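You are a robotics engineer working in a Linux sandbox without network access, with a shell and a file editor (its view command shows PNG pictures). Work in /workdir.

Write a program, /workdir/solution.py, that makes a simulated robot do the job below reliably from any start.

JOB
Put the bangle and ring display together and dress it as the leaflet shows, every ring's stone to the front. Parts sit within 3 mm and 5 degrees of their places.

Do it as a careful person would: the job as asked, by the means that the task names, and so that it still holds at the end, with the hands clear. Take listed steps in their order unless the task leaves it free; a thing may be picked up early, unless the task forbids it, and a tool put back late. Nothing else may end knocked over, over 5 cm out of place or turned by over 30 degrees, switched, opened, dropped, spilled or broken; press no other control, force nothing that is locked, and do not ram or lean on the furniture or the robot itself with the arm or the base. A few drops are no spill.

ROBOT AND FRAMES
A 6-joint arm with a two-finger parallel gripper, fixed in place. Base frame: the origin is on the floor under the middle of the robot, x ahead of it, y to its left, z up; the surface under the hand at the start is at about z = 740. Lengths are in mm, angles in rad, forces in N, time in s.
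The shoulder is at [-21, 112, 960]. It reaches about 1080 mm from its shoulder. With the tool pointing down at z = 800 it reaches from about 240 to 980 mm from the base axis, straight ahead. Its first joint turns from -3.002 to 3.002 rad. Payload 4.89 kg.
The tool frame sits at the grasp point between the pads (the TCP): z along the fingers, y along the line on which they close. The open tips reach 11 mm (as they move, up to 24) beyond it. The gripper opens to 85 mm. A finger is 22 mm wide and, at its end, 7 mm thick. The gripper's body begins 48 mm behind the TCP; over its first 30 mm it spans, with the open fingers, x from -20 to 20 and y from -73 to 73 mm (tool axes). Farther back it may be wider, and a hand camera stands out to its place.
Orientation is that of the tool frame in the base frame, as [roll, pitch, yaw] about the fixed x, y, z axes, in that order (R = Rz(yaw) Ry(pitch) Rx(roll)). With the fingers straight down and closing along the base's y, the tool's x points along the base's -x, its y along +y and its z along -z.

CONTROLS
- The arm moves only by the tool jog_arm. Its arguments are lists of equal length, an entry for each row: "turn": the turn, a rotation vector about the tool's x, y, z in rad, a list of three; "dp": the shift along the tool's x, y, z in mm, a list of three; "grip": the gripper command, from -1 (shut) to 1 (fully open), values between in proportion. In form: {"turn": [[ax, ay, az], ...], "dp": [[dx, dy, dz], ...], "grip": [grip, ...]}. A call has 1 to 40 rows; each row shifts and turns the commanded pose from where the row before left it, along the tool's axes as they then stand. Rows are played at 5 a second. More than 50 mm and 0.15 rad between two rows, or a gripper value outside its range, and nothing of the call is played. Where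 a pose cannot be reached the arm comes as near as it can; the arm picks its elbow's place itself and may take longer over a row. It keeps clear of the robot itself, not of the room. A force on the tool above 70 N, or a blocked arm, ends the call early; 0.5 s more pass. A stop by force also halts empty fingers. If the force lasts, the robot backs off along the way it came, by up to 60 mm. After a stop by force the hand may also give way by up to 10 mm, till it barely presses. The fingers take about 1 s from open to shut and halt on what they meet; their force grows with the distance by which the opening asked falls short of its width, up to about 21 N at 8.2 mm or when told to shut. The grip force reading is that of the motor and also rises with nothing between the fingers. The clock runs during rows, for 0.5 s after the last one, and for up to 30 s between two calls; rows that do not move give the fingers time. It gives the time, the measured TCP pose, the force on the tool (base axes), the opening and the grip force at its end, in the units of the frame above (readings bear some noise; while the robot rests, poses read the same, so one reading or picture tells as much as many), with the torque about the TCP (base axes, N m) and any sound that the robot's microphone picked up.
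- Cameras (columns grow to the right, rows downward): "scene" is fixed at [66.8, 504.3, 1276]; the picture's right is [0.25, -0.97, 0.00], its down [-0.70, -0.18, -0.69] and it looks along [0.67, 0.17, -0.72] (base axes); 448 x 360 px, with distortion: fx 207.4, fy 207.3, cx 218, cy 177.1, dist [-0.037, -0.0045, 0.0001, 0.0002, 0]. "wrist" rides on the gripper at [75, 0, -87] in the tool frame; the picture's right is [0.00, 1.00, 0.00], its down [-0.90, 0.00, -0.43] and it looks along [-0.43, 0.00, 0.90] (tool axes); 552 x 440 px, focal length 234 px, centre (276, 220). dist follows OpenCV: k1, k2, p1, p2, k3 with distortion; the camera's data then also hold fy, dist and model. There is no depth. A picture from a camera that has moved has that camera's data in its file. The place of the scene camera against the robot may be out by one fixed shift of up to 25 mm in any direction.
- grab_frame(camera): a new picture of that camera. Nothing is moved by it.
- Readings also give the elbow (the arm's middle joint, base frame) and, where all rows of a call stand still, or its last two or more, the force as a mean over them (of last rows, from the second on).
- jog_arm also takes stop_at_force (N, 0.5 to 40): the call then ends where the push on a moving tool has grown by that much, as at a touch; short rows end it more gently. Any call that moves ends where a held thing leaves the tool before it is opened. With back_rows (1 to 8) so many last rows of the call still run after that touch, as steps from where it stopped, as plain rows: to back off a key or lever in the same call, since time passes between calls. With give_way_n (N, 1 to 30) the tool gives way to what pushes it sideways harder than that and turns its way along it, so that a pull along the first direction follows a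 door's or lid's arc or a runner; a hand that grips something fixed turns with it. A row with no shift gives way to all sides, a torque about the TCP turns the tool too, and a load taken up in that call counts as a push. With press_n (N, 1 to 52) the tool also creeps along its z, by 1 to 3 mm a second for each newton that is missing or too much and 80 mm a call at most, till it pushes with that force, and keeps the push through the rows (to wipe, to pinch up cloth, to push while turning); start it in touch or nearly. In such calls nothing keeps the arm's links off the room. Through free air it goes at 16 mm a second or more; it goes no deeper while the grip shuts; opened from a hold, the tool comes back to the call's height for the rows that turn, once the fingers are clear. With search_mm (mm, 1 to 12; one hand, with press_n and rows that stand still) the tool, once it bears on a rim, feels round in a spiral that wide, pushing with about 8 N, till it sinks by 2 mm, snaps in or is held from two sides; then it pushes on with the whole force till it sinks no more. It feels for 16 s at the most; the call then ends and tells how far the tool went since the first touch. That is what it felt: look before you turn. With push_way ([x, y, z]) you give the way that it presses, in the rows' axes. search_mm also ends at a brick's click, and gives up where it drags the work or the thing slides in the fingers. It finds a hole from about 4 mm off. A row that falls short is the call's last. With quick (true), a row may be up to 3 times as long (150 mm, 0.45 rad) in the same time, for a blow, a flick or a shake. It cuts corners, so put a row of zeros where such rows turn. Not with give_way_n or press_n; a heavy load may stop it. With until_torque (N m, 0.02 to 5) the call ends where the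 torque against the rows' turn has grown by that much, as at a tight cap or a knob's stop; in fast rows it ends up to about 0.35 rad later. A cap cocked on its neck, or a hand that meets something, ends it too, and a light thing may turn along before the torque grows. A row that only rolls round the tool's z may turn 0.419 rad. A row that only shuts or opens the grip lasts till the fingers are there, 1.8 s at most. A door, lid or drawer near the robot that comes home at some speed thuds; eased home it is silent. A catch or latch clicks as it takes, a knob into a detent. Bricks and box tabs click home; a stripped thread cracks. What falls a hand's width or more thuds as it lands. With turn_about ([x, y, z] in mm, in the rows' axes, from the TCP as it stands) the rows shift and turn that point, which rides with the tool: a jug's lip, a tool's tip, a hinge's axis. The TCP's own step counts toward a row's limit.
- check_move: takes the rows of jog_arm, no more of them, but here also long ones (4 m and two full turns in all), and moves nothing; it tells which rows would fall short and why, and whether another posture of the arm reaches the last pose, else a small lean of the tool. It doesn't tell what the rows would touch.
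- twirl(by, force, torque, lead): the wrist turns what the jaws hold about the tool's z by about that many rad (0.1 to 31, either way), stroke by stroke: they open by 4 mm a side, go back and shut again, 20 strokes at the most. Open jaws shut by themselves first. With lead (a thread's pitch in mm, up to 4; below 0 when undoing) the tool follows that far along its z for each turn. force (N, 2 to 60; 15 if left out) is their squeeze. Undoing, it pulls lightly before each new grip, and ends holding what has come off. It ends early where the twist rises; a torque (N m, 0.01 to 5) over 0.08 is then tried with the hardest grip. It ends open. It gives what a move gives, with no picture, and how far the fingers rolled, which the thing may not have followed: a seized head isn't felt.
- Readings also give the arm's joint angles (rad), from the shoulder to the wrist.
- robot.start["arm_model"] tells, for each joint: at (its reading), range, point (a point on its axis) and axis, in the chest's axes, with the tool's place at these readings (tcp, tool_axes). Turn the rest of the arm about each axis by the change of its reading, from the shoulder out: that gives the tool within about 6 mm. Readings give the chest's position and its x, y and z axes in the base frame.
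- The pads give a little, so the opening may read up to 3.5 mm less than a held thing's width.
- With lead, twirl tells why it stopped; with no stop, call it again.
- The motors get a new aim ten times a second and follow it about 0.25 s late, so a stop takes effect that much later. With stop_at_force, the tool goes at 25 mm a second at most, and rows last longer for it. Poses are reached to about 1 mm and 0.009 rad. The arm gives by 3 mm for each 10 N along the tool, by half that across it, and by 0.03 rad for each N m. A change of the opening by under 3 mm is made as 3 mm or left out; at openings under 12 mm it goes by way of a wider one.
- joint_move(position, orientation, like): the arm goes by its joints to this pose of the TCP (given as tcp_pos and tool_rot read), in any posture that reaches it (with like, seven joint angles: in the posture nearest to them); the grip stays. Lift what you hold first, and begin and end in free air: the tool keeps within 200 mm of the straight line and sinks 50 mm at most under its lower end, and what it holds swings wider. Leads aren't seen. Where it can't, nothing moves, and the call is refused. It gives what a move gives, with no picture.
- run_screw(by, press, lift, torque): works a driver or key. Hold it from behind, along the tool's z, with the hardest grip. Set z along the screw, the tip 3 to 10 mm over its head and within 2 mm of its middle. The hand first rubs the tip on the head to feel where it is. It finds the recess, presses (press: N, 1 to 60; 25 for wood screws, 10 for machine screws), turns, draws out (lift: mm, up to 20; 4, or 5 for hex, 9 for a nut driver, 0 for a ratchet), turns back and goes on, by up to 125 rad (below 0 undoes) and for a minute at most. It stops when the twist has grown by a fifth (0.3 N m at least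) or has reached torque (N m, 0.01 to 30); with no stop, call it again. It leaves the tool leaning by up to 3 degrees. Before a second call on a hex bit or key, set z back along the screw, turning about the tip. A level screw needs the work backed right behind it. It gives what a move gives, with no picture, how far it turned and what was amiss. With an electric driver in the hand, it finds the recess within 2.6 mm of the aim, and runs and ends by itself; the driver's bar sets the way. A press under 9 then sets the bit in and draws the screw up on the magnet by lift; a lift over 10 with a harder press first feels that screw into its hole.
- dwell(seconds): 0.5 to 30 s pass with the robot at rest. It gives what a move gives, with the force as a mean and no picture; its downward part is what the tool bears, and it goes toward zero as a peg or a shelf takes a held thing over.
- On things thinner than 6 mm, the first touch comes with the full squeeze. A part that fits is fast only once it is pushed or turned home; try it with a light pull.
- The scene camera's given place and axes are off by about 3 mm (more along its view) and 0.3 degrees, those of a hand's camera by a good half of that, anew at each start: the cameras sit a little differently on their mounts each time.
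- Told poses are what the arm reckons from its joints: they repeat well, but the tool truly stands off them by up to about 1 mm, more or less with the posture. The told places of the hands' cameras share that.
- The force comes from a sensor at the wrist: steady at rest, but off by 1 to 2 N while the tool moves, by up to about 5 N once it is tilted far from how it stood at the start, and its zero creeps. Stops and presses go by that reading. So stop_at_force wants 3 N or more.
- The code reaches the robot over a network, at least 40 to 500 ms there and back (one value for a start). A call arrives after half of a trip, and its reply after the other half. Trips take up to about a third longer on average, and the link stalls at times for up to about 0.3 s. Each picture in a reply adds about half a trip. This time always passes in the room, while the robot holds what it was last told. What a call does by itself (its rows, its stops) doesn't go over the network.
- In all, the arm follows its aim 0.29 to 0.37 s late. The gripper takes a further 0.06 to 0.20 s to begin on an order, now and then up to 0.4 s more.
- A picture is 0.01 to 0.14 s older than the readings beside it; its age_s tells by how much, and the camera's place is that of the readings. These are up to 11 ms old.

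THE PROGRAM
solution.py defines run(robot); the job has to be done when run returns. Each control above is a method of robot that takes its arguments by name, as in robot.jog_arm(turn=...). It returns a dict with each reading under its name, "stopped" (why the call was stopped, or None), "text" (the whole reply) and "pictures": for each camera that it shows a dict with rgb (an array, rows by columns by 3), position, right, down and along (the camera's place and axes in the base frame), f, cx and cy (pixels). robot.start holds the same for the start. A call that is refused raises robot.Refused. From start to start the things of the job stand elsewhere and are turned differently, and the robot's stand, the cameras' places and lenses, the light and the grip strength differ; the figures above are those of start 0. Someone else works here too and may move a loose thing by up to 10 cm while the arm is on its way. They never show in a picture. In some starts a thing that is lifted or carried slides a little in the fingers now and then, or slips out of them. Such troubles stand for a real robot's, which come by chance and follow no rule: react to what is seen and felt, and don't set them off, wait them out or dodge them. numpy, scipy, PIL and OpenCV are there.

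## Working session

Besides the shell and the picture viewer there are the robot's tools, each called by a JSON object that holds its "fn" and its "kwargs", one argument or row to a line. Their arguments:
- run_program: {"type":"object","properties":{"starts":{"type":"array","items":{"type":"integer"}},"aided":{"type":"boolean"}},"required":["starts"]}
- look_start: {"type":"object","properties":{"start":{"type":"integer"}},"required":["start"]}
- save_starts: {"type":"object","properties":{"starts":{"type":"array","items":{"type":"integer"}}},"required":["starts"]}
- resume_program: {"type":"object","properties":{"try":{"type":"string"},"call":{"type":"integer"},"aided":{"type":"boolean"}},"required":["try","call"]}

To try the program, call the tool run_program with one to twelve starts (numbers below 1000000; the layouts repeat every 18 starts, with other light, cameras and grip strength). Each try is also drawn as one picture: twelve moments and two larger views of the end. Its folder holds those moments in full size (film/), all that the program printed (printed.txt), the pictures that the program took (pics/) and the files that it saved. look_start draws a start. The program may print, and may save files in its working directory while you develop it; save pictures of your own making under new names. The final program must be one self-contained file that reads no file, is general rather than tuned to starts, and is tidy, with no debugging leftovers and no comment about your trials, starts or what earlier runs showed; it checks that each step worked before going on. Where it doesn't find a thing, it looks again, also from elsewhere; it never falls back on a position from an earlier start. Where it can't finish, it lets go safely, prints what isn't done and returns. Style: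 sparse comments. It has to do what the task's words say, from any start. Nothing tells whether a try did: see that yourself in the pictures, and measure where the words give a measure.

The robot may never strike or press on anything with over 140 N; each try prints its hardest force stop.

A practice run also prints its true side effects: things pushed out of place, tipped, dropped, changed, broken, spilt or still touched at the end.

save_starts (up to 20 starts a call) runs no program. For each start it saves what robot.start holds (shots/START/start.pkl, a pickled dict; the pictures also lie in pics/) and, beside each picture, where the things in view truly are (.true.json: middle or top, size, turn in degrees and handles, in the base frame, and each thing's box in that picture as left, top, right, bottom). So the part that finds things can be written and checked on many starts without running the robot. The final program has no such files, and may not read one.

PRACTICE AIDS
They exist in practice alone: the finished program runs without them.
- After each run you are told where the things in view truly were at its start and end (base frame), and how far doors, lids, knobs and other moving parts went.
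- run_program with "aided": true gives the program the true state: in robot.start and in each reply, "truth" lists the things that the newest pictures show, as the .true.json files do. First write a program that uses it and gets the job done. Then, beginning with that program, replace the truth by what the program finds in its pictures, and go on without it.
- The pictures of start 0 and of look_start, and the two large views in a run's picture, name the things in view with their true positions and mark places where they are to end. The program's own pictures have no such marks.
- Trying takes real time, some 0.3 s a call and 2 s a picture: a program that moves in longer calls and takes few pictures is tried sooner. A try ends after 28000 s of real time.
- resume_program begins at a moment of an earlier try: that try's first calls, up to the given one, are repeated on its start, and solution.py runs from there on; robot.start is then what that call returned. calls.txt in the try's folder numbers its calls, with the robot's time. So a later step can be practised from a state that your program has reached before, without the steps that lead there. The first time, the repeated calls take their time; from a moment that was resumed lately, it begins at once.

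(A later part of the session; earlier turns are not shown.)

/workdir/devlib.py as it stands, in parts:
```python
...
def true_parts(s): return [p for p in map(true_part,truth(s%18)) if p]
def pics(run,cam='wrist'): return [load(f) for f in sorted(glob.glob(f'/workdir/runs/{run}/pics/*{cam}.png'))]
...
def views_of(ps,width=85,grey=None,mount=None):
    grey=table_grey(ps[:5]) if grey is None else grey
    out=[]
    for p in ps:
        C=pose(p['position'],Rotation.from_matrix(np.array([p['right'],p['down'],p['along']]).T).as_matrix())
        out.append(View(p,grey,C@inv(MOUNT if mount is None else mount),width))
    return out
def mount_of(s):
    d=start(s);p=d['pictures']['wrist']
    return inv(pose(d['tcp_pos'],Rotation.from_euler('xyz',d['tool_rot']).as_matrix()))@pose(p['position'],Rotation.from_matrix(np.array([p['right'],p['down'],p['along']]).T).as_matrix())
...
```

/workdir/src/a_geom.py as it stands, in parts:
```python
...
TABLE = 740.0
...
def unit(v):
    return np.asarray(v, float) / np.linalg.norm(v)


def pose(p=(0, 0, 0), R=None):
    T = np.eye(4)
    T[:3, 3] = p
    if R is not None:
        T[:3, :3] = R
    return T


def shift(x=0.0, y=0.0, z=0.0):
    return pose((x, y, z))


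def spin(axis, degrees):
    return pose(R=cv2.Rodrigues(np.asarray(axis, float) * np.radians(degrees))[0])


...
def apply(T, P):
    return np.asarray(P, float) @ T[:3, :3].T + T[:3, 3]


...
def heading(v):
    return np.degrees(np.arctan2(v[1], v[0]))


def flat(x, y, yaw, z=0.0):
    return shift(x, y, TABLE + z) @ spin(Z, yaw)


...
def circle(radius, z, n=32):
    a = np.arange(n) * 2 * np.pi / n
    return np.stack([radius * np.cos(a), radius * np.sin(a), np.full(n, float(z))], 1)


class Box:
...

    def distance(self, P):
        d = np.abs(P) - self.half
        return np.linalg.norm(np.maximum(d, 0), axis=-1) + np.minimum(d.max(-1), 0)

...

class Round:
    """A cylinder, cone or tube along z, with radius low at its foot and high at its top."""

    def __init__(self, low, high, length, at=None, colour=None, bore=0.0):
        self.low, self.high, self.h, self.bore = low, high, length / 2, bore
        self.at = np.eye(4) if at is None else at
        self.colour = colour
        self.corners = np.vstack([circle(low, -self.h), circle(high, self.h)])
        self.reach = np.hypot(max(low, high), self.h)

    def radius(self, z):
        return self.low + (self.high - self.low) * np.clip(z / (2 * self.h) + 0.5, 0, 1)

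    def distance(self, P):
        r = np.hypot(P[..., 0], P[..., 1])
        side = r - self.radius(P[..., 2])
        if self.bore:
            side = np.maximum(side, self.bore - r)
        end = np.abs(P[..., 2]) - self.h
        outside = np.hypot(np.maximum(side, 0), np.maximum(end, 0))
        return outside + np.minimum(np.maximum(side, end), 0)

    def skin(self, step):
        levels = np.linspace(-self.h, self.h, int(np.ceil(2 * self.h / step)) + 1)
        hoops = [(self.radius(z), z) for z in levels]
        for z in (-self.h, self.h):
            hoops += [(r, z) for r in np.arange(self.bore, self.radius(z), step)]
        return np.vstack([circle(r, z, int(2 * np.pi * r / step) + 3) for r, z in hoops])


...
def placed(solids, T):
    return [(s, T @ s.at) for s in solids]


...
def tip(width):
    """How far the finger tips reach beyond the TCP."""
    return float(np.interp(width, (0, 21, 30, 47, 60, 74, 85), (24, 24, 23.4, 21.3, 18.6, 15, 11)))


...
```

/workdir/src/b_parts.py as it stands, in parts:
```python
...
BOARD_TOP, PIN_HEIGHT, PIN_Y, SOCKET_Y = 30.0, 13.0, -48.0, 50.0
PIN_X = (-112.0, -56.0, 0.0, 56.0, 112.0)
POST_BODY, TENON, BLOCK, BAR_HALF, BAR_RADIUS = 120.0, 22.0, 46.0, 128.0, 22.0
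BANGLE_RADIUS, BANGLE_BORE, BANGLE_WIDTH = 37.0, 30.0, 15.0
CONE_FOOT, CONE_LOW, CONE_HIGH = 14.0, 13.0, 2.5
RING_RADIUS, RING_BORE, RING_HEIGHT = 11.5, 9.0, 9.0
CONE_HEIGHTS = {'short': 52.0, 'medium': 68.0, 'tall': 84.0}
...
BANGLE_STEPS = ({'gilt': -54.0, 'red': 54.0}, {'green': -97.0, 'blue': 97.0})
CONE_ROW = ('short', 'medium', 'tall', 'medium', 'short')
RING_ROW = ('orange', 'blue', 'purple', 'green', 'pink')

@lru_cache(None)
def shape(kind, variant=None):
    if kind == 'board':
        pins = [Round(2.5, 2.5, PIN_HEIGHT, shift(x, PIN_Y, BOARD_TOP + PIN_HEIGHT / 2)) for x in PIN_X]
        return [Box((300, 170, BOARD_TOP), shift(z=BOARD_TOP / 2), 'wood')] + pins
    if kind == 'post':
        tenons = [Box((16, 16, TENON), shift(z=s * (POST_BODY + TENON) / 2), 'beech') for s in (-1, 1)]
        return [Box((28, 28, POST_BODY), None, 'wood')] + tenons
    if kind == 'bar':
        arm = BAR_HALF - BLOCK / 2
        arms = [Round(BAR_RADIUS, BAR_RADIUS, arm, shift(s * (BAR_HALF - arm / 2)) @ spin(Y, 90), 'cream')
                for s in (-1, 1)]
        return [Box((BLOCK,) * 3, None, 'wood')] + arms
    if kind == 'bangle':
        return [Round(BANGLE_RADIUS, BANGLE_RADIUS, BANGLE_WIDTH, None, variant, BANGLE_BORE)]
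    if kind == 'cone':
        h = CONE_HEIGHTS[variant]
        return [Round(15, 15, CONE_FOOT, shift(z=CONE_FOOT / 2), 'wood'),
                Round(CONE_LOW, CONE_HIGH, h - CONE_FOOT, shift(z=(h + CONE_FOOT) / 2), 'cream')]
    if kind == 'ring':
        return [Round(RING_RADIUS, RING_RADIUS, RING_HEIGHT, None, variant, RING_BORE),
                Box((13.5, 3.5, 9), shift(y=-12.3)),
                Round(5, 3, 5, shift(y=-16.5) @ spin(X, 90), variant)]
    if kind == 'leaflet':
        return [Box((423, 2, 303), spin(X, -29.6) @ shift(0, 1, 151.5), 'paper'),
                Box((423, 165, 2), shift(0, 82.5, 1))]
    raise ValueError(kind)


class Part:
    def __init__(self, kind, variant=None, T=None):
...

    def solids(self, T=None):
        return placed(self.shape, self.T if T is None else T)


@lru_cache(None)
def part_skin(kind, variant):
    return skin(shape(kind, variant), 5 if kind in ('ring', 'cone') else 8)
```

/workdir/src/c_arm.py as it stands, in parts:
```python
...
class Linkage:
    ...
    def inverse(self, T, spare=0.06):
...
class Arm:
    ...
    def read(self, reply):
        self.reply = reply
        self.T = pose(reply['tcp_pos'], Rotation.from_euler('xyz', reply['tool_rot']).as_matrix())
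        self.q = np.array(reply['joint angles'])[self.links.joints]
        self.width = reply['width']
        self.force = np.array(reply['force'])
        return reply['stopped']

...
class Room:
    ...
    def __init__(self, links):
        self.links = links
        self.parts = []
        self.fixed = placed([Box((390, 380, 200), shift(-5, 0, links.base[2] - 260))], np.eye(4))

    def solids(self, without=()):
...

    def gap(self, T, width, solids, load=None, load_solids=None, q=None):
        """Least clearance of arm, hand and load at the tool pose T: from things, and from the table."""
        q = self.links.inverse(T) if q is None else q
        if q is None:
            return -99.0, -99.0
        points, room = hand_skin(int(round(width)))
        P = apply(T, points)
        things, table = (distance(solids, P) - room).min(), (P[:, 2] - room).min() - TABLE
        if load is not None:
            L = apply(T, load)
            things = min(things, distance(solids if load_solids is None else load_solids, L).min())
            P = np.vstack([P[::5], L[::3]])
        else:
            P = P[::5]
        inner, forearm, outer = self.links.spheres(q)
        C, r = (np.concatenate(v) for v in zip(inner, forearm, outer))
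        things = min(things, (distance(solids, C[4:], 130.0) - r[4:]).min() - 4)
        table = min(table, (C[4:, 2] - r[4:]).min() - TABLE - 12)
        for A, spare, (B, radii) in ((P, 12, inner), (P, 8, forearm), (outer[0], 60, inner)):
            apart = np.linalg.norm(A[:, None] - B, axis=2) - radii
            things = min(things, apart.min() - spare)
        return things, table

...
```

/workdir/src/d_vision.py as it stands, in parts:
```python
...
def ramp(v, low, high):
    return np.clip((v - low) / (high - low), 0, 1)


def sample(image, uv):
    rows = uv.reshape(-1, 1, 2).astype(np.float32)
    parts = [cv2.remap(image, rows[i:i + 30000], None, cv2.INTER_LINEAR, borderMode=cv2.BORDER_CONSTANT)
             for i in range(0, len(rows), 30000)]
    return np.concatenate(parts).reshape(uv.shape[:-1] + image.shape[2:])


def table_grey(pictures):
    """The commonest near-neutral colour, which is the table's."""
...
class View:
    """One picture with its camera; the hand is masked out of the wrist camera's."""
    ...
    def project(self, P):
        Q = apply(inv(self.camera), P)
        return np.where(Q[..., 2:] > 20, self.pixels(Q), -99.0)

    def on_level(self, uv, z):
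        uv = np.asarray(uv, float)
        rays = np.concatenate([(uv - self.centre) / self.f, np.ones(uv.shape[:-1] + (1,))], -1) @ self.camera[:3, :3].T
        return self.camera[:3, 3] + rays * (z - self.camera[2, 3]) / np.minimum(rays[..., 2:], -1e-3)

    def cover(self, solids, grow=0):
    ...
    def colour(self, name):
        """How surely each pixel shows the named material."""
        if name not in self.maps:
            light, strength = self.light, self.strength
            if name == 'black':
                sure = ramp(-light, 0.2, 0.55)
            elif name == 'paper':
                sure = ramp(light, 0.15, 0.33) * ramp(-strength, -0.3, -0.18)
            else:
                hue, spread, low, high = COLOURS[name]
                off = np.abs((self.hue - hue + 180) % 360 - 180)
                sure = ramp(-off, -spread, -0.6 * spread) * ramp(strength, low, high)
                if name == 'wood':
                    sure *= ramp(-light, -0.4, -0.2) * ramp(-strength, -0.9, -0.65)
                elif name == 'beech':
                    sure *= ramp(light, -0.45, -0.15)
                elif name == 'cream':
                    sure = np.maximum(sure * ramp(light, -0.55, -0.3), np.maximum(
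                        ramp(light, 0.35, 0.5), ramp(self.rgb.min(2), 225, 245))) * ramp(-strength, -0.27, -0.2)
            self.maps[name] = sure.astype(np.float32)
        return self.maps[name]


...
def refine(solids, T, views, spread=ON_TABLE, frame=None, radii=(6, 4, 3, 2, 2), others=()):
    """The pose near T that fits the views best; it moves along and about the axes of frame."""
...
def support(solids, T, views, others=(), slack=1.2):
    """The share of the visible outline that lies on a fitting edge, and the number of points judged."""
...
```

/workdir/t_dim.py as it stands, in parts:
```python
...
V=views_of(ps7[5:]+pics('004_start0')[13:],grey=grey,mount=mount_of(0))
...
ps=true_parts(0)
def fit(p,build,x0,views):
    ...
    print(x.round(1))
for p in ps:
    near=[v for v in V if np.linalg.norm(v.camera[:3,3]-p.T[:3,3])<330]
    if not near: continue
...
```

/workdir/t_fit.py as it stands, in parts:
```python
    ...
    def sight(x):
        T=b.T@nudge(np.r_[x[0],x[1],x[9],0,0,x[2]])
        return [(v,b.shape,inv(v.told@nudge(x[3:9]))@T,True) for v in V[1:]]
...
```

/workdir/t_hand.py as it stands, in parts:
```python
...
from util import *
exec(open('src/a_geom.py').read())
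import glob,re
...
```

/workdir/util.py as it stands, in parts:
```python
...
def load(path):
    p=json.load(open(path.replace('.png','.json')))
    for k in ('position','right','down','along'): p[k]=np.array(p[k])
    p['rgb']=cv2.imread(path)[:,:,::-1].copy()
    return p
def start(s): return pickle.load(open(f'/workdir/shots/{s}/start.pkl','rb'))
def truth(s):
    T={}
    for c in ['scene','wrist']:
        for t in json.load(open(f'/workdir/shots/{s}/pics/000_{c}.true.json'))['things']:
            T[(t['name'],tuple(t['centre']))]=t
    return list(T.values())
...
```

View /workdir/v/m.png

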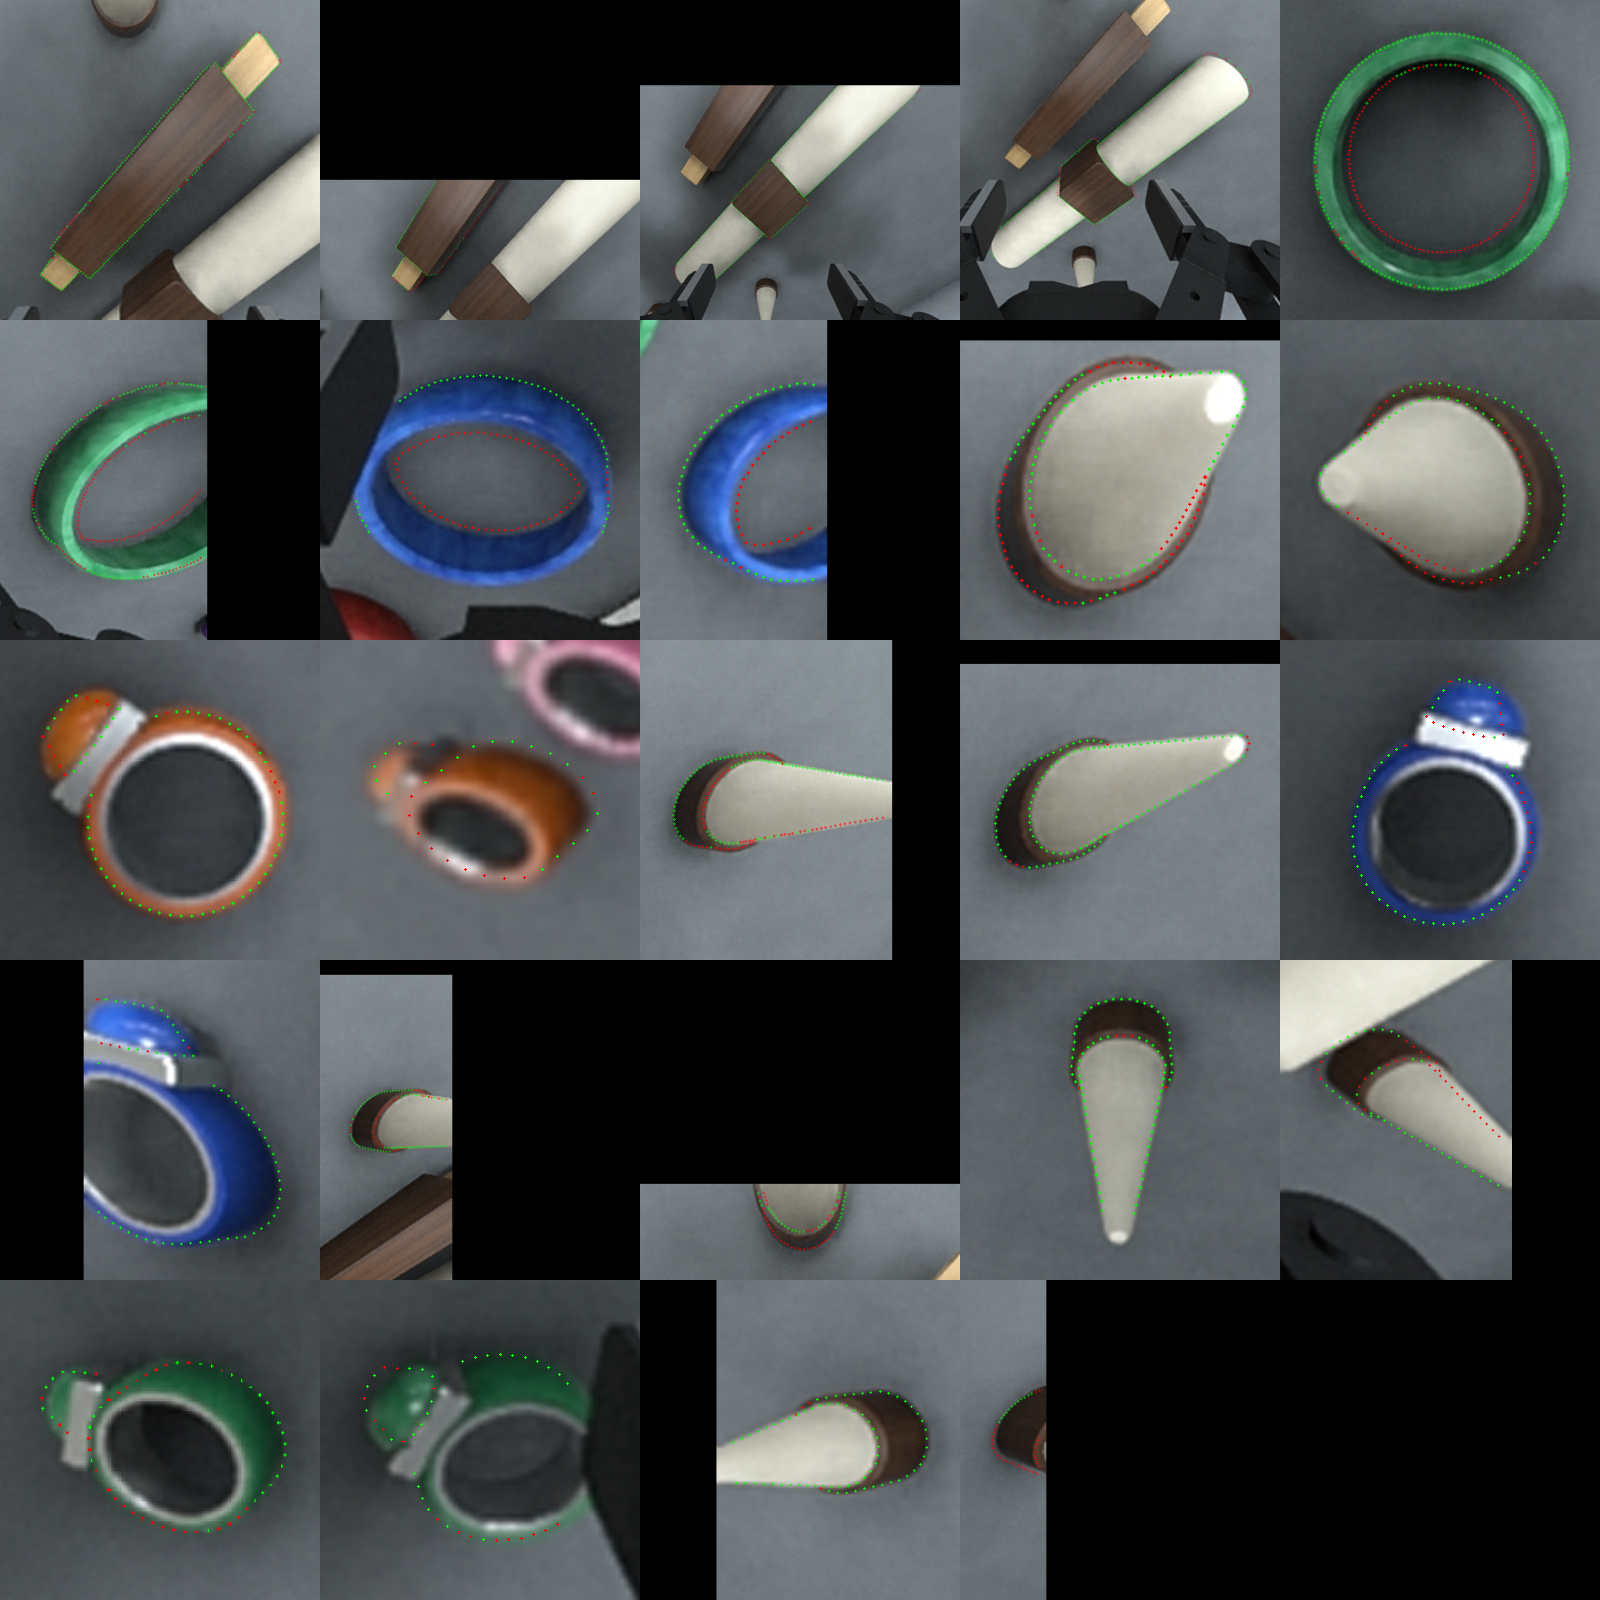

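```bash
cd /workdir; python - <<'E'
import re
s=open('src/a_geom.py').read()
old=s[s.index('class Round:'):s.index('    def distance(self, P):\n        r = np.hypot')]
new='''class Round:
    """A cylinder, cone, barrel or tube along z, with radius low at its foot and high at its top."""

    def __init__(self, low, high, length, at=None, colour=None, bore=0.0, belly=0.0):
        self.low, self.high, self.h, self.bore, self.belly = low, high, length / 2, bore, belly
        self.at = np.eye(4) if at is None else at
        self.colour = colour
        levels = np.linspace(-self.h, self.h, 5 if belly else 2)
        self.corners = np.vstack([circle(self.radius(z), z) for z in levels])
        self.reach = np.hypot(max(low, high) + belly, self.h)

    def radius(self, z):
        t = np.clip(z / self.h, -1, 1)
        return self.low + (self.high - self.low) * (t + 1) / 2 + self.belly * (1 - t * t)

'''
open('src/a_geom.py','w').write(s.replace(old,new))
s=open('t_dim.py').read()
s=s[:s.index('for p in ps:\n    near')]+'''np.set_printoptions(suppress=True)
for p in ps:
    near=[v for v in V if np.linalg.norm(v.camera[:3,3]-p.T[:3,3])<300]
    if not near: continue
    if p.kind=='post': fit(p,lambda L,w,h,t,tl:[Box((w,h,L),shift(y=h/2-14),'wood')]+[Box((t,t,tl),shift(0,h/2-14,s*(L+tl)/2),'beech') for s in (-1,1)],[120,28,28,16,22],near)
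    if p.kind=='bangle': fit(p,lambda r,b,h,be:[Round(r,r,h,shift(z=h/2-7.5),p.variant,b,be)],[36,32.5,15,1.5],near)
    if p.kind=='ring': fit(p,lambda r,h,be,y,sr:[Round(r,r,h,shift(z=h/2-4.5),p.variant,9,be),Box((13.5,3.5,9),shift(y=-12.3)),Round(sr,1.5,5,shift(y=y)@spin(X,90),p.variant,0,1.3)],[10.7,9,1,-16.5,5],near)
    if p.kind=='cone': fit(p,lambda r,lo,hi,h:[Round(r,r,16,shift(z=8),'wood'),Round(lo,hi,h-16,shift(z=(h+16)/2),'cream')],[15,13,2.5,CONE_HEIGHTS[p.variant]],near)
b=ps[0]; b.T=refine(b.shape,b.T,V[:4])
tiles=[]
for v in V[:4]:
    row=[]
    for c,z in [((0,50),30)]+[((x,-48),43) for x in PIN_X]:
        a,bb=np.meshgrid(np.arange(-16,16,1/8)+1/16,np.arange(16,-16,-1/8)-1/16)
        im=sample(v.rgb,v.project(apply(b.T,np.stack([a+c[0],bb+c[1],a*0+z],-1))))[...,::-1].astype(np.uint8).copy()
        if z==30: cv2.rectangle(im,(128-64,128-64),(127+64,127+64),(0,255,0))
        else: cv2.circle(im,(128,128),20,(0,255,0))
        row.append(im)
    tiles.append(np.hstack(row))
cv2.imwrite('v/m.png',cv2.resize(np.vstack(tiles),None,fx=.75,fy=.75,interpolation=cv2.INTER_AREA))
'''
open('t_dim.py','w').write(s)
E
python t_dim.py; python -c "
from util import *
for t in truth(0): print(t['name'],t['size'],t['centre'][2])"
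```

```text
post moved [0.5 0.  0. ] 1.3 [  0.7 566. ] [119.4  26.8  29.1  15.8  21.8  -0.2  -0.1]
green bangle moved [-0.4 -0.6  0. ] 2.2 [  0.48 584.  ] [35.6 32.4 15.9  3.   1.2 -0. ]
gilt bangle moved [2.8 1.2 0. ] 0.0 [0.93 9.  ] [35.8 32.5 14.6 -5.4 -0.6 -1. ]
blue bangle moved [2.6 0.2 0. ] 0.4 [  0.44 133.  ] [36.6 32.9 15.1  2.  -0.4 -0.3]
short cone moved [-0.2  0.4  0. ] 16.4 [  0.67 472.  ] [15.3 13.2  3.2 50.4  0.3 -0.3]
orange ring moved [-0.1 -0.3  0. ] 3.5 [ 0.84 70.  ] [ 11.7   8.1   0.5 -16.9   5.4   0.3   0. ]
medium cone moved [0.5 0.5 0. ] 1.7 [  0.67 547.  ] [15.3 13.1  3.1 66.8 -0.1 -0.5]
blue ring moved [ 0.6 -0.3  0. ] 3.9 [  0.78 132.  ] [ 10.9  11.4   1.1 -16.5   4.8  -0.3   0.5]
tall cone moved [1.  0.1 0. ] 14.9 [  0.58 198.  ] [15.4 13.1  2.8 84.1 -0.1 -0.4]
purple ring moved [1.9 0.5 0. ] 9.0 [ 0.87 26.  ] [ 11.6   9.4   0.2 -14.7   5.1   0.   -0.3]
medium cone moved [ 3.3 -0.8  0. ] 1.6 [  0.94 110.  ] [15.2 13.2  2.5 68.  -1.1  0.1]
green ring moved [ 1.5 -1.4  0. ] 5.4 [  0.55 103.  ] [ 11.4  10.4   0.4 -16.4   5.9  -0.1   0.1]
short cone moved [1.2 1.6 0. ] 0.8 [ 0.77 38.  ] [15.3 13.   2.5 52.  -0.1  0.4]
display board [300.0, 170.0, 43.0] 761.0
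square post [28.0, 28.0, 164.0] 754.0
bangle bar [256.0, 46.0, 46.0] 763.0
jade bangle [74.0, 74.0, 15.0] 747.0
gilt bangle [74.0, 74.0, 15.0] 747.0
carnelian bangle [74.0, 74.0, 15.0] 747.0
lapis bangle [74.0, 74.0, 15.0] 747.0
short ring cone [30.0, 31.0, 52.0] 766.0
orange enamel ring [23.0, 31.0, 9.0] 744.0
medium ring cone [30.0, 31.0, 68.0] 774.0
blue enamel ring [23.0, 31.0, 9.0] 744.0
tall ring cone [30.0, 31.0, 84.0] 782.0
purple enamel ring [23.0, 31.0, 9.0] 744.0
medium ring cone [30.0, 31.0, 68.0] 774.0
green enamel ring [23.0, 31.0, 9.0] 744.0
short ring cone [30.0, 31.0, 52.0] 766.0
```

View /workdir/v/m.png

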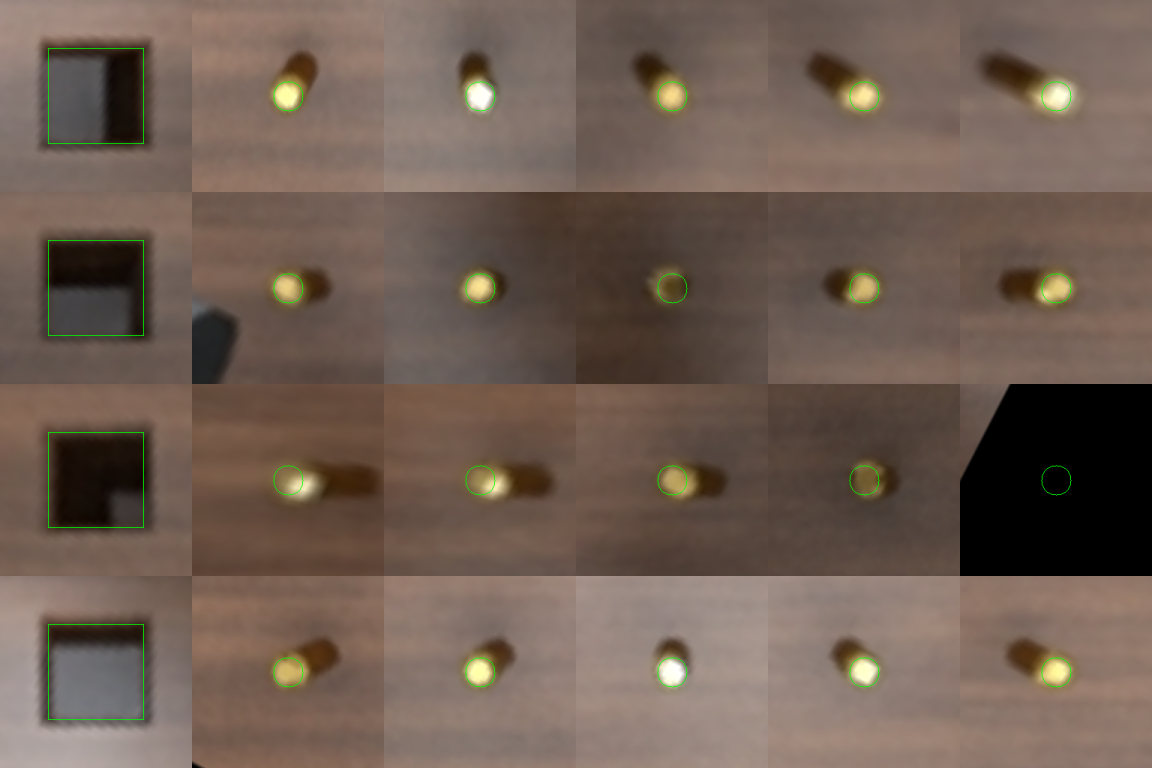

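```bash
cd /workdir; python - <<'E'
s=open('src/b_parts.py').read()
s=s.replace("BANGLE_RADIUS, BANGLE_BORE, BANGLE_WIDTH = 37.0, 30.0, 15.0","BANGLE_RADIUS, BANGLE_BORE, BANGLE_WIDTH = 37.0, 32.5, 15.0")
s=s.replace("CONE_FOOT, CONE_LOW, CONE_HIGH = 14.0, 13.0, 2.5","CONE_RADIUS, CONE_FOOT, CONE_LOW, CONE_HIGH = 15.2, 16.0, 13.2, 2.8")
s=s.replace("return [Round(BANGLE_RADIUS, BANGLE_RADIUS, BANGLE_WIDTH, None, variant, BANGLE_BORE)]","return [Round(35.6, 35.6, BANGLE_WIDTH, None, variant, BANGLE_BORE, 1.7)]")
s=s.replace("Round(15, 15, CONE_FOOT,","Round(CONE_RADIUS, CONE_RADIUS, CONE_FOOT,").replace("h = CONE_HEIGHTS[variant]\n","h = CONE_HEIGHTS[variant] - 0.8\n")
s=s.replace("""[Round(RING_RADIUS, RING_RADIUS, RING_HEIGHT, None, variant, RING_BORE),
                Box((13.5, 3.5, 9), shift(y=-12.3)),
                Round(5, 3, 5, shift(y=-16.5) @ spin(X, 90), variant)]""","""[Round(11.1, 11.1, RING_HEIGHT, None, variant, RING_BORE, 0.7),
                Box((13.5, 3, 8), shift(y=-12.5)),
                Round(5.3, 1.5, 5, shift(y=-16.5) @ spin(X, 90), variant, 0, 1.3)]""")
s=s.replace("""    def solids(self, T=None):
        return placed(self.shape, self.T if T is None else T)
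""","""    def solids(self, T=None):
        return placed(self.shape, self.T if T is None else T)

    @property
    def skin(self):
        return part_skin(self.kind, self.variant)
""")
s+='''

@lru_cache(None)
def symmetries(kind):
    """The turns that leave a part looking the same."""
    yaws = {'post': 90, 'bar': 180, 'bangle': 15, 'cone': 15}.get(kind, 360)
    flips = (0, 180) if kind in ('post', 'bangle', 'ring') else (0,)
    return [spin(Y, flip) @ spin(Z, yaw) for flip in flips for yaw in range(0, 360, yaws)]


def home(part):
    """Where a part belongs, in the board's frame."""
    bar = shift(0, SOCKET_Y, BOARD_TOP + POST_BODY + BLOCK / 2)
    if part.kind == 'post':
        return shift(0, SOCKET_Y, BOARD_TOP + POST_BODY / 2)
    if part.kind == 'bar':
        return bar
    if part.kind == 'bangle':
        return on_bar({**BANGLE_STEPS[0], **BANGLE_STEPS[1]}[part.variant])
    if part.kind == 'cone':
        return shift(PIN_X[part.pin], PIN_Y, BOARD_TOP)
    pin = RING_ROW.index(part.variant)
    rise = (CONE_HEIGHTS[CONE_ROW[pin]] - CONE_FOOT) * (CONE_LOW - RING_BORE) / (CONE_LOW - CONE_HIGH)
    return shift(PIN_X[pin], PIN_Y, BOARD_TOP + CONE_FOOT + rise + RING_HEIGHT / 2)


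def on_bar(x):
    """A bangle hanging from the bar, in the board's frame."""
    return shift(x, SOCKET_Y, BOARD_TOP + POST_BODY + BLOCK / 2 + BAR_RADIUS - BANGLE_BORE) @ spin(Y, 90)
'''
open('src/b_parts.py','w').write(s)
E
cat > src/f_plan.py <<'E'


# ---------------------------------------------------------------- grasps and plans

DOWN = spin(X, 180)


class Grasp:
    """A hold on a part; a positive tilt leans the hand back so that its camera is uppermost."""

    def __init__(self, contact, tilt, span, depth, side=0.0, merit=0.0, slack=12.0):
        self.at = contact @ DOWN @ spin(Y, tilt) @ shift(side, 0, depth - tip(span))
        self.span, self.opening, self.merit = span, min(span + slack, 85.0), merit


def low(height, tilt):
    """Depth and side offset that bring the pads' lowest corner this far below the contact."""
    s, c = abs(np.sin(np.radians(tilt))), np.cos(np.radians(tilt))
    edge = 11.0 if abs(tilt) < 12 else min(11.0, height / (s + c) * (1.4 if abs(tilt) < 30 else 1.0))
    return (height - edge * s) / c, np.sign(tilt) * (11 - edge)


@lru_cache(None)
def grasps(kind, variant, use):
    """The holds for fitting a part, or for merely moving it."""
    here = np.eye(4)
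    if kind == 'post':
        found = [Grasp(shift(z=z), t - 90, 28, *low(12, t), -abs(t - 45) / 10 - abs(z) / 30)
                 for t in (45, 36, 52, 25) for z in (0, 20, -20)]
        if use == 'move':
            found += [Grasp(spin(Y, 90), t, 28, *low(12, t), 1) for t in (0, 20)]
        return found
    if kind == 'bar':
        found = [Grasp(here, t, BLOCK, *low(16, t), -abs(t) / 10) for t in (0, 15, -15, 28)]
        if use == 'move':
            found += [Grasp(shift(x) @ spin(X, roll), t, 2 * BAR_RADIUS, depth, 0, -1 - abs(roll) / 20 - t / 20, 9)
                      for x in (-42, 42) for t in (0, 15, 28)
                      for roll, depth in ((18, 7 - t / 8), (-18, 7 - t / 8), (28, 4 - t / 8), (-28, 4 - t / 8))]
        return found
    if kind == 'bangle':
        if use == 'fit':
            return [Grasp(here, 90 + t, 2 * BANGLE_RADIUS, 12, 0, -abs(t) / 8) for t in (0, 15, -15)]
        tilts = (45, 50, 40) if use == 'hang' else (0, 20, 45)
        return [Grasp(here, t, 2 * BANGLE_RADIUS, *low(6, t), -abs(t - tilts[0]) / 10) for t in tilts]
    if kind == 'cone':
        tilts = (28, 36, 44, 51, -45) + ((20,) if variant != 'tall' else ())
        return [Grasp(shift(z=9), t, 2 * CONE_RADIUS, *low(7.2, t), -abs(t - 28) / 10) for t in tilts]
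    if kind == 'ring':
        return [Grasp(spin(Z, yaw + skew), t, 2 * RING_RADIUS, *low(3.3, t), -abs(t) / 6 - abs(skew) / 6 - (yaw > 0), 9)
                for yaw in (-90, 90) for t in (0, 10, -10, 22, -22) for skew in (0, 18, -18)]
    return []


class Planner:
    """Chooses holds and postures that keep clear of everything."""

    def __init__(self, arm, room):
        self.arm, self.room, self.links = arm, room, arm.links

    def comfort(self, T):
        """Merit of a posture: within easy reach, over known ground and near the present one."""
        q = self.links.inverse(T)
        if q is None or q[2] < 0.12:
            return None
        stray = self.room.stray(np.array([T[:3, 3] - 240 * T[:3, 2], apply(T, (80, 0, -97))]))
        return -(10 * max(0.6 - q[2], 0) + 8 * max(abs(q[5]) - 2.7, 0) + 8 * max(abs(np.cos(q[4])) - 0.75, 0)
                 + stray / 12 + 0.25 * abs(q[5] - self.arm.q[5]))

    def stance(self, part, grasp, poses, ways=(), base=(), best=-30.0):
        """The best of these part poses for the hand to hold it in, as (merit, pose), or None.

        The hand must be free to leave backwards, and to come by each of the shifts in ways.
        """
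        things = self.room.solids((part, *base))
        under = [s for p in base for s in p.solids()]
        rated = []
        for P in poses:
            T = P @ grasp.at
            if T[2, 2] < -0.25:
                ease = [self.comfort(W) for W in (T, T @ shift(z=-60), *(pose(w) @ T for w in ways))]
                if None not in ease:
                    rated.append((min(ease), P, T))
        found = None
        for ease, P, T in sorted(rated, key=lambda r: -r[0]):
            if ease + 12 <= best:
                break
            gap = 12.0
            for W, width in ((T, grasp.opening), (T, grasp.span), (T @ shift(z=-30), grasp.opening),
                             (T @ shift(z=-60), grasp.opening), *((pose(w) @ T, grasp.span) for w in ways)):
                clear, table = self.room.gap(W, width, things)
                if table < 0.6 or under and self.room.gap(W, width, under)[0] < 0.6:
                    clear = -99.0
                gap = min(gap, clear)
                if gap < 0.5 or ease + self.worth(gap) <= best:
                    break
            else:
                best = ease + self.worth(gap)
                found = best, P
        return found

    @staticmethod
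    def worth(gap):
        return 12 - (12 - gap) ** 2 / 12

    def transfer(self, part, use, goals, ways, base, start=None):
        """The best grasp to take a part to one of the goals, as (merit, grasp, pose now, pose then)."""
        turns = symmetries(part.kind)
        now = [(part.T if start is None else start) @ S for S in turns]
        rests_on = [p for p in self.room.parts if p is not part and p.T is not None and p.kind in ('board', 'bar')
                    and p.fitted and distance(p.solids(), apply(now[0], part.skin)).min() < 4]
        best = None
        for grasp in sorted(grasps(part.kind, part.variant, use), key=lambda g: -g.merit):
            floor = -30.0 if best is None else best[0] - grasp.merit - 12
            pick = self.stance(part, grasp, now, [25 * Z], rests_on, floor)
            if pick is None:
                continue
            floor = -30.0 if best is None else best[0] - grasp.merit - pick[0]
            place = self.stance(part, grasp, [G @ S for G in goals for S in turns], ways, base, floor)
            if place is not None:
                best = pick[0] + place[0] + grasp.merit, grasp, pick[1], place[1]
        return best
E
python - <<'E'
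s=open('/workdir/src/c_arm.py').read()
s=s.replace("""        self.parts = []
""","""        self.parts = []
        self.ground = None
""")
s=s.replace("""    def gap(self, T,""","""    def mark_ground(self):
        \"\"\"Notes the stretch of table that the kit covers.\"\"\"
        P = np.vstack([apply(T, s.corners) for p in self.parts if p.T is not None for s, T in p.solids()])
        self.ground = cv2.convexHull(P[:, :2].astype(np.float32))

    def stray(self, points):
        \"\"\"How far the points lie outside the space between the robot and the kit.\"\"\"
        if self.ground is None:
            return 0.0
        around = circle(300, 0, 8)[:, None, :2] + self.links.base[:2]
        fence = cv2.convexHull(np.vstack([self.ground, around]).astype(np.float32))
        return max(0.0, *(-cv2.pointPolygonTest(fence, (float(p[0]), float(p[1])), True) for p in points))

    def gap(self, T,""")
open('/workdir/src/c_arm.py','w').write(s)
E
cat > t_leaf.py <<'E'
from devlib import *
import json
d=json.load(open('shots/0/pics/000_scene.true.json')); print(d.keys()); print(d['things'][1]); print([k for k in start(0)])
E
python t_leaf.py
```

```text
dict_keys(['time_s', 'things'])
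{'name': 'square post', 'centre': [317.0, 760.0, 754.0], 'size': [28.0, 28.0, 164.0], 'yaw': 48.0, 'tilt': 90, 'foot_top_z': [740.0, 768.0], 'box': [126, 214, 183, 248]}
['stopped', 'text', 'time_s', 'tcp_pos', 'tool_rot', 'force', 'torque', 'width', 'grip_force', 'joint angles', 'elbow', 'chest position', 'chest axes', 'pictures', 'arm_model']
```

```bash
cd /workdir; cat > src/e_find.py <<'E'


# ---------------------------------------------------------------- finding things

def resting(kind, variant, upset=False):
    """The ways a part can lie on a level top, each with the range of yaws to try."""
    if not upset:
        return [{'board': (np.eye(4), 180), 'post': (shift(z=14) @ spin(X, 90), 180), 'bar': (shift(z=23), 180),
                 'bangle': (shift(z=7.5), 0), 'cone': (np.eye(4), 0), 'ring': (shift(z=4.5), 360)}[kind]]
    if kind == 'cone':
        droop = np.degrees(np.arctan2(CONE_RADIUS - CONE_HIGH, CONE_HEIGHTS[variant] - CONE_FOOT))
        lying = shift(z=CONE_RADIUS) @ spin(X, 90) @ shift(z=-CONE_FOOT / 2)
        return [(lying, 360), (shift(0, -8, 0) @ spin(X, droop) @ shift(0, 8, 0) @ lying, 360)]
    if kind == 'bangle':
        return [(shift(z=BANGLE_RADIUS) @ spin(X, 90), 180)]
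    if kind == 'ring':
        return [(shift(z=RING_RADIUS) @ spin(X, 90) @ spin(Z, 50), 360)]
    return []


class Chart:
    """Colour evidence from several views, on level grids over the table."""

    def __init__(self, views, centre, half, cell, hidden=()):
        self.views, self.cell = views, cell
        steps = np.arange(-half, half + 1, cell)
        self.xy = np.stack(np.meshgrid(centre[0] + steps, centre[1] + steps), -1)
        self.open = [v.open * (1 - v.cover(hidden, 2)) for v in views]
        self.layers, self.sight = {}, {}

    def layer(self, colour, z):
        if z not in self.sight:
            P = np.dstack([self.xy, np.full(self.xy.shape[:2], z)])
            self.sight[z] = []
            for view, open_ in zip(self.views, self.open):
                uv = view.project(P).astype(np.float32)
                near = 300 / np.maximum(np.linalg.norm(P - view.camera[:3, 3], axis=2), 200)
                self.sight[z].append((uv, (cv2.remap(open_, uv, None, cv2.INTER_LINEAR) * near ** 2).astype(np.float32)))
            while len(self.sight) > 3:
                del self.sight[next(iter(self.sight))]
        if (colour, z) not in self.layers:
            total = sum(w * cv2.remap(v.colour(colour), uv, None, cv2.INTER_LINEAR)
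                        for v, (uv, w) in zip(self.views, self.sight[z]))
            self.layers[colour, z] = total / (sum(w for _, w in self.sight[z]) + 0.05)
        return self.layers[colour, z]

    def spots(self, solids, rest, yaws, count):
        """Likely poses of a shape that lies like rest, best first, each with its score."""
        points = apply(rest, skin(solids, 6))
        radius = np.linalg.norm(points[:, :2], axis=1).max()
        steps = np.arange(-int((radius + 16) / self.cell), int((radius + 16) / self.cell) + 1) * self.cell
        grid = np.stack(np.meshgrid(steps, steps), -1).reshape(-1, 2)
        colours = {s.colour for s in solids} - {None}
        slices = []
        for colour in colours:
            own = placed([s for s in solids if s.colour == colour], rest)
            heights = np.concatenate([apply(T, s.corners)[:, 2] for s, T in own])
            shares = (0.75,) if np.ptp(heights) < 33 else (0.2, 0.5, 0.75)
            for share in shares:
                z = round(heights.min() + share * np.ptp(heights))
                d = distance(own, np.c_[grid, np.full(len(grid), z)]).reshape(len(steps), -1)
                inside, halo = ramp(-d, -self.cell * 0.7, 0), (d > 4.5) & (d < 14)
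                if inside.any():
                    slices.append((self.layer(colour, z), (inside / inside.sum() - halo / halo.sum()).astype(np.float32),
                                   1 / len(shares) / len(colours)))
        angles = np.linspace(0, yaws, max(1, int(np.radians(yaws) * radius / 7)), endpoint=False)
        middle = (len(steps) // 2,) * 2
        best, turn = np.full(self.xy.shape[:2], -1.0), np.zeros(self.xy.shape[:2])
        for yaw in angles:
            M = cv2.getRotationMatrix2D(middle, -yaw, 1)
            score = sum(w * cv2.filter2D(layer, -1, cv2.warpAffine(kernel, M, kernel.shape), borderType=cv2.BORDER_CONSTANT)
                        for layer, kernel, w in slices)
            turn[score > best] = yaw
            best = np.maximum(best, score)
        found = []
        for _ in range(count):
            i = np.unravel_index(best.argmax(), best.shape)
            if best[i] < 0.08:
                break
            found.append((float(best[i]), shift(*self.xy[i]) @ spin(Z, turn[i]) @ rest))
            best[np.linalg.norm(self.xy - self.xy[i], axis=2) < 22] = -1
        return found


def nearest_views(views, point, count=4):
    """The closest views that have the point in sight."""
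    seeing = [v for v in views if sample(v.open, v.project(point[None]))[0] > 0.5]
    return sorted(seeing, key=lambda v: np.linalg.norm(v.camera[:3, 3] - point))[:count]


def find_leaflet(views):
    """Tries each long side of each sheet of white as the leaflet's lower edge."""
    solids, trials = shape('leaflet'), []
    for view in views:
        white = cv2.morphologyEx((view.colour('paper') * view.open > 0.5).astype(np.uint8), cv2.MORPH_CLOSE, np.ones((5, 5)))
        contours, _ = cv2.findContours(cv2.morphologyEx(white, cv2.MORPH_OPEN, np.ones((3, 3))), cv2.RETR_EXTERNAL,
                                       cv2.CHAIN_APPROX_SIMPLE)
        for contour in sorted(contours, key=cv2.contourArea)[-3:]:
            corners = view.on_level(cv2.approxPolyDP(cv2.convexHull(contour), 2.5, True)[:, 0], TABLE)
            for a, b in zip(corners, np.roll(corners, -1, 0)):
                if 90 < np.linalg.norm(b - a) < 460:
                    along = unit(b - a)
                    along *= np.sign(np.cross(along, corners.mean(0) - a)[2]) or 1
                    for middle in (min(a, b, key=along.dot) + 211 * along, max(a, b, key=along.dot) - 211 * along):
                        trials.append(flat(middle[0], middle[1], heading(along)))
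    face = apply(solids[0].at, np.array([(x, -1, z) for x in np.arange(-200, 201, 20) for z in np.arange(-140, 141, 20)]))

    def whiteness(T):
        seen = [(sample(v.colour('paper'), uv), sample(v.open, uv)) for v in views for uv in [v.project(apply(T, face))]]
        return sum(((white - 0.3) * w).sum() for white, w in seen)

    fits = [refine(solids, T, views, radii=(9, 6, 4, 2)) for T in sorted(trials, key=whiteness)[-4:]]
    rated = [(support(solids, T, views, slack=2.0), T) for T in fits]
    (share, count), T = max(rated, key=lambda r: r[0][0] * r[0][1] ** 0.5, default=((0, 0), None))
    return T if share > 0.35 and count > 60 else None
E
cat > t_find.py <<'E'
from devlib import *
np.set_printoptions(suppress=True,linewidth=200)
import sys
tot=0
for s in range(18):
    d=start(s); ps=true_parts(s); b=ps[0]
    sc,wr=d['pictures']['scene'],d['pictures']['wrist']
    T=pose(d['tcp_pos'],Rotation.from_euler('xyz',d['tool_rot']).as_matrix())
    V=[View(sc,table_grey([sc])),View(wr,table_grey([wr]),T,85)]
    t=time.time()
    ch=Chart(V,(500,0),900,7)
    sp=ch.spots(b.shape,flat(0,0,0),180,3)
    L=find_leaflet(V)
    print(s,[(round(a,2),int(np.linalg.norm((P-b.T)[:2,3])),int((heading(P[:3,0])-heading(b.T[:3,0])+90)%180-90)) for a,P in sp],round(time.time()-t,1), None if L is None else (L[:2,3].round(),round(heading(L[:3,0])),np.round(support(shape('leaflet'),L,V,slack=2),2)))
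for s in (0,4,5,7,10,12,13,17):
    V=views_of(pics(f'007_start{s}'),mount=mount_of(s))[:5]
    L=find_leaflet(V); print(s,None if L is None else (L[:2,3].round(),round(heading(L[:3,0])),np.round(support(shape('leaflet'),L,V,slack=2),2)))
E
python t_find.py
```

```text
0 [(0.82, 5, 0), (0.68, 24, 0), (0.66, 34, 0)] 0.8 (array([831., 370.]), -45, array([  0.47, 202.  ]))
1 [(0.78, 2, 0), (0.66, 26, 0), (0.63, 28, 0)] 0.7 (array([782., 444.]), -49, array([ 0.89, 78.  ]))
2 [(0.72, 5, 0), (0.62, 20, 0), (0.58, 30, -1)] 0.7 None
3 [(0.68, 5, 0), (0.6, 24, 0), (0.6, 35, 0)] 0.7 (array([823., 359.]), -49, array([  0.84, 136.  ]))
4 [(0.6, 9, -1), (0.52, 27, -1), (0.51, 28, 1)] 0.7 (array([ 583., -808.]), -138, array([  0.87, 236.  ]))
5 [(0.59, 6, 2), (0.49, 27, 2), (0.47, 28, -6)] 0.7 (array([725., 456.]), -43, array([ 0.87, 76.  ]))
6 [(0.7, 6, 0), (0.6, 27, 0), (0.56, 33, 0)] 0.6 None
7 [(0.85, 5, 1), (0.68, 25, 1), (0.66, 29, 1)] 0.7 (array([645., 606.]), -43, array([  0.4, 111. ]))
8 [(0.69, 5, -1), (0.57, 30, -4), (0.57, 26, -1)] 0.7 None
9 [(0.71, 11, 2), (0.57, 31, 2), (0.55, 31, 2)] 0.7 None
10 [(0.74, 2, -1), (0.62, 27, -1), (0.6, 32, 1)] 0.6 (array([1031.,  256.]), -25, array([ 0.43, 92.  ]))
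11 [(0.75, 13, 0), (0.61, 22, 0), (0.59, 39, 0)] 0.7 (array([861., 437.]), -49, array([  0.86, 185.  ]))
12 [(0.58, 2, 1), (0.5, 24, -5), (0.5, 20, -2)] 0.7 (array([945., 490.]), -39, array([  0.85, 165.  ]))
13 [(0.75, 6, 0), (0.62, 27, 2), (0.61, 27, 0)] 0.7 (array([864., 506.]), -44, array([  0.81, 200.  ]))
14 [(0.59, 7, 0), (0.49, 30, 0), (0.47, 17, 0)] 0.6 None
15 [(0.72, 4, 0), (0.58, 27, 0), (0.57, 32, 0)] 0.7 None
16 [(0.7, 5, 1), (0.6, 17, 1), (0.57, 26, 1)] 0.7 (array([764., 439.]), -47, array([  0.95, 130.  ]))
17 [(0.64, 5, 1), (0.55, 24, 1), (0.51, 32, 1)] 0.7 (array([999., 222.]), 116, array([ 0.38, 88.  ]))
0 (array([823., 378.]), -45, array([  0.96, 229.  ]))
4 (array([ 584., -825.]), -138, array([  0.95, 233.  ]))
5 (array([724., 758.]), -135, array([  0.52, 149.  ]))
7 (array([764., 817.]), -134, array([  0.6, 109. ]))
10 (array([-164.,  517.]), -43, array([  0.36, 108.  ]))
12 (array([947., 777.]), -136, array([  0.49, 199.  ]))
13 (array([930., 554.]), 125, array([ 0.51, 62.  ]))
17 (array([872.,  45.]), -96, array([  0.73, 201.  ]))
```

```bash
cd /workdir; python - <<'E'
s=open('src/d_vision.py').read()
s=s.replace("""            else:
                hue, spread""","""            elif name == 'print':
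                busy = cv2.GaussianBlur(np.abs(light - cv2.GaussianBlur(light, (0, 0), 1.5)).clip(0, 0.1), (0, 0), 5)
                sure = ramp(busy, 0.012, 0.03) * ramp(cv2.GaussianBlur(self.colour('paper'), (0, 0), 4), 0.1, 0.4)
            else:
                hue, spread""")
open('src/d_vision.py','w').write(s)
E
python - <<'E'
import sys; sys.path.insert(0,'/workdir')
from devlib import *
rows=[]
for s in (5,7,10,13):
    V=views_of(pics(f'007_start{s}'),mount=mount_of(s))[1:5]
    d=start(s); sc=d['pictures']['scene']; V=[View(sc,table_grey([sc]))]+V[:3]
    rows.append(np.hstack([cv2.resize(np.dstack([v.colour('print')*255,v.rgb[...,1]*.7,v.colour('paper')*255]).astype(np.uint8),(368,294),interpolation=cv2.INTER_AREA) for v in V]))
cv2.imwrite('/workdir/v/m.png',np.vstack(rows))
E
```

```text
(no output)
```

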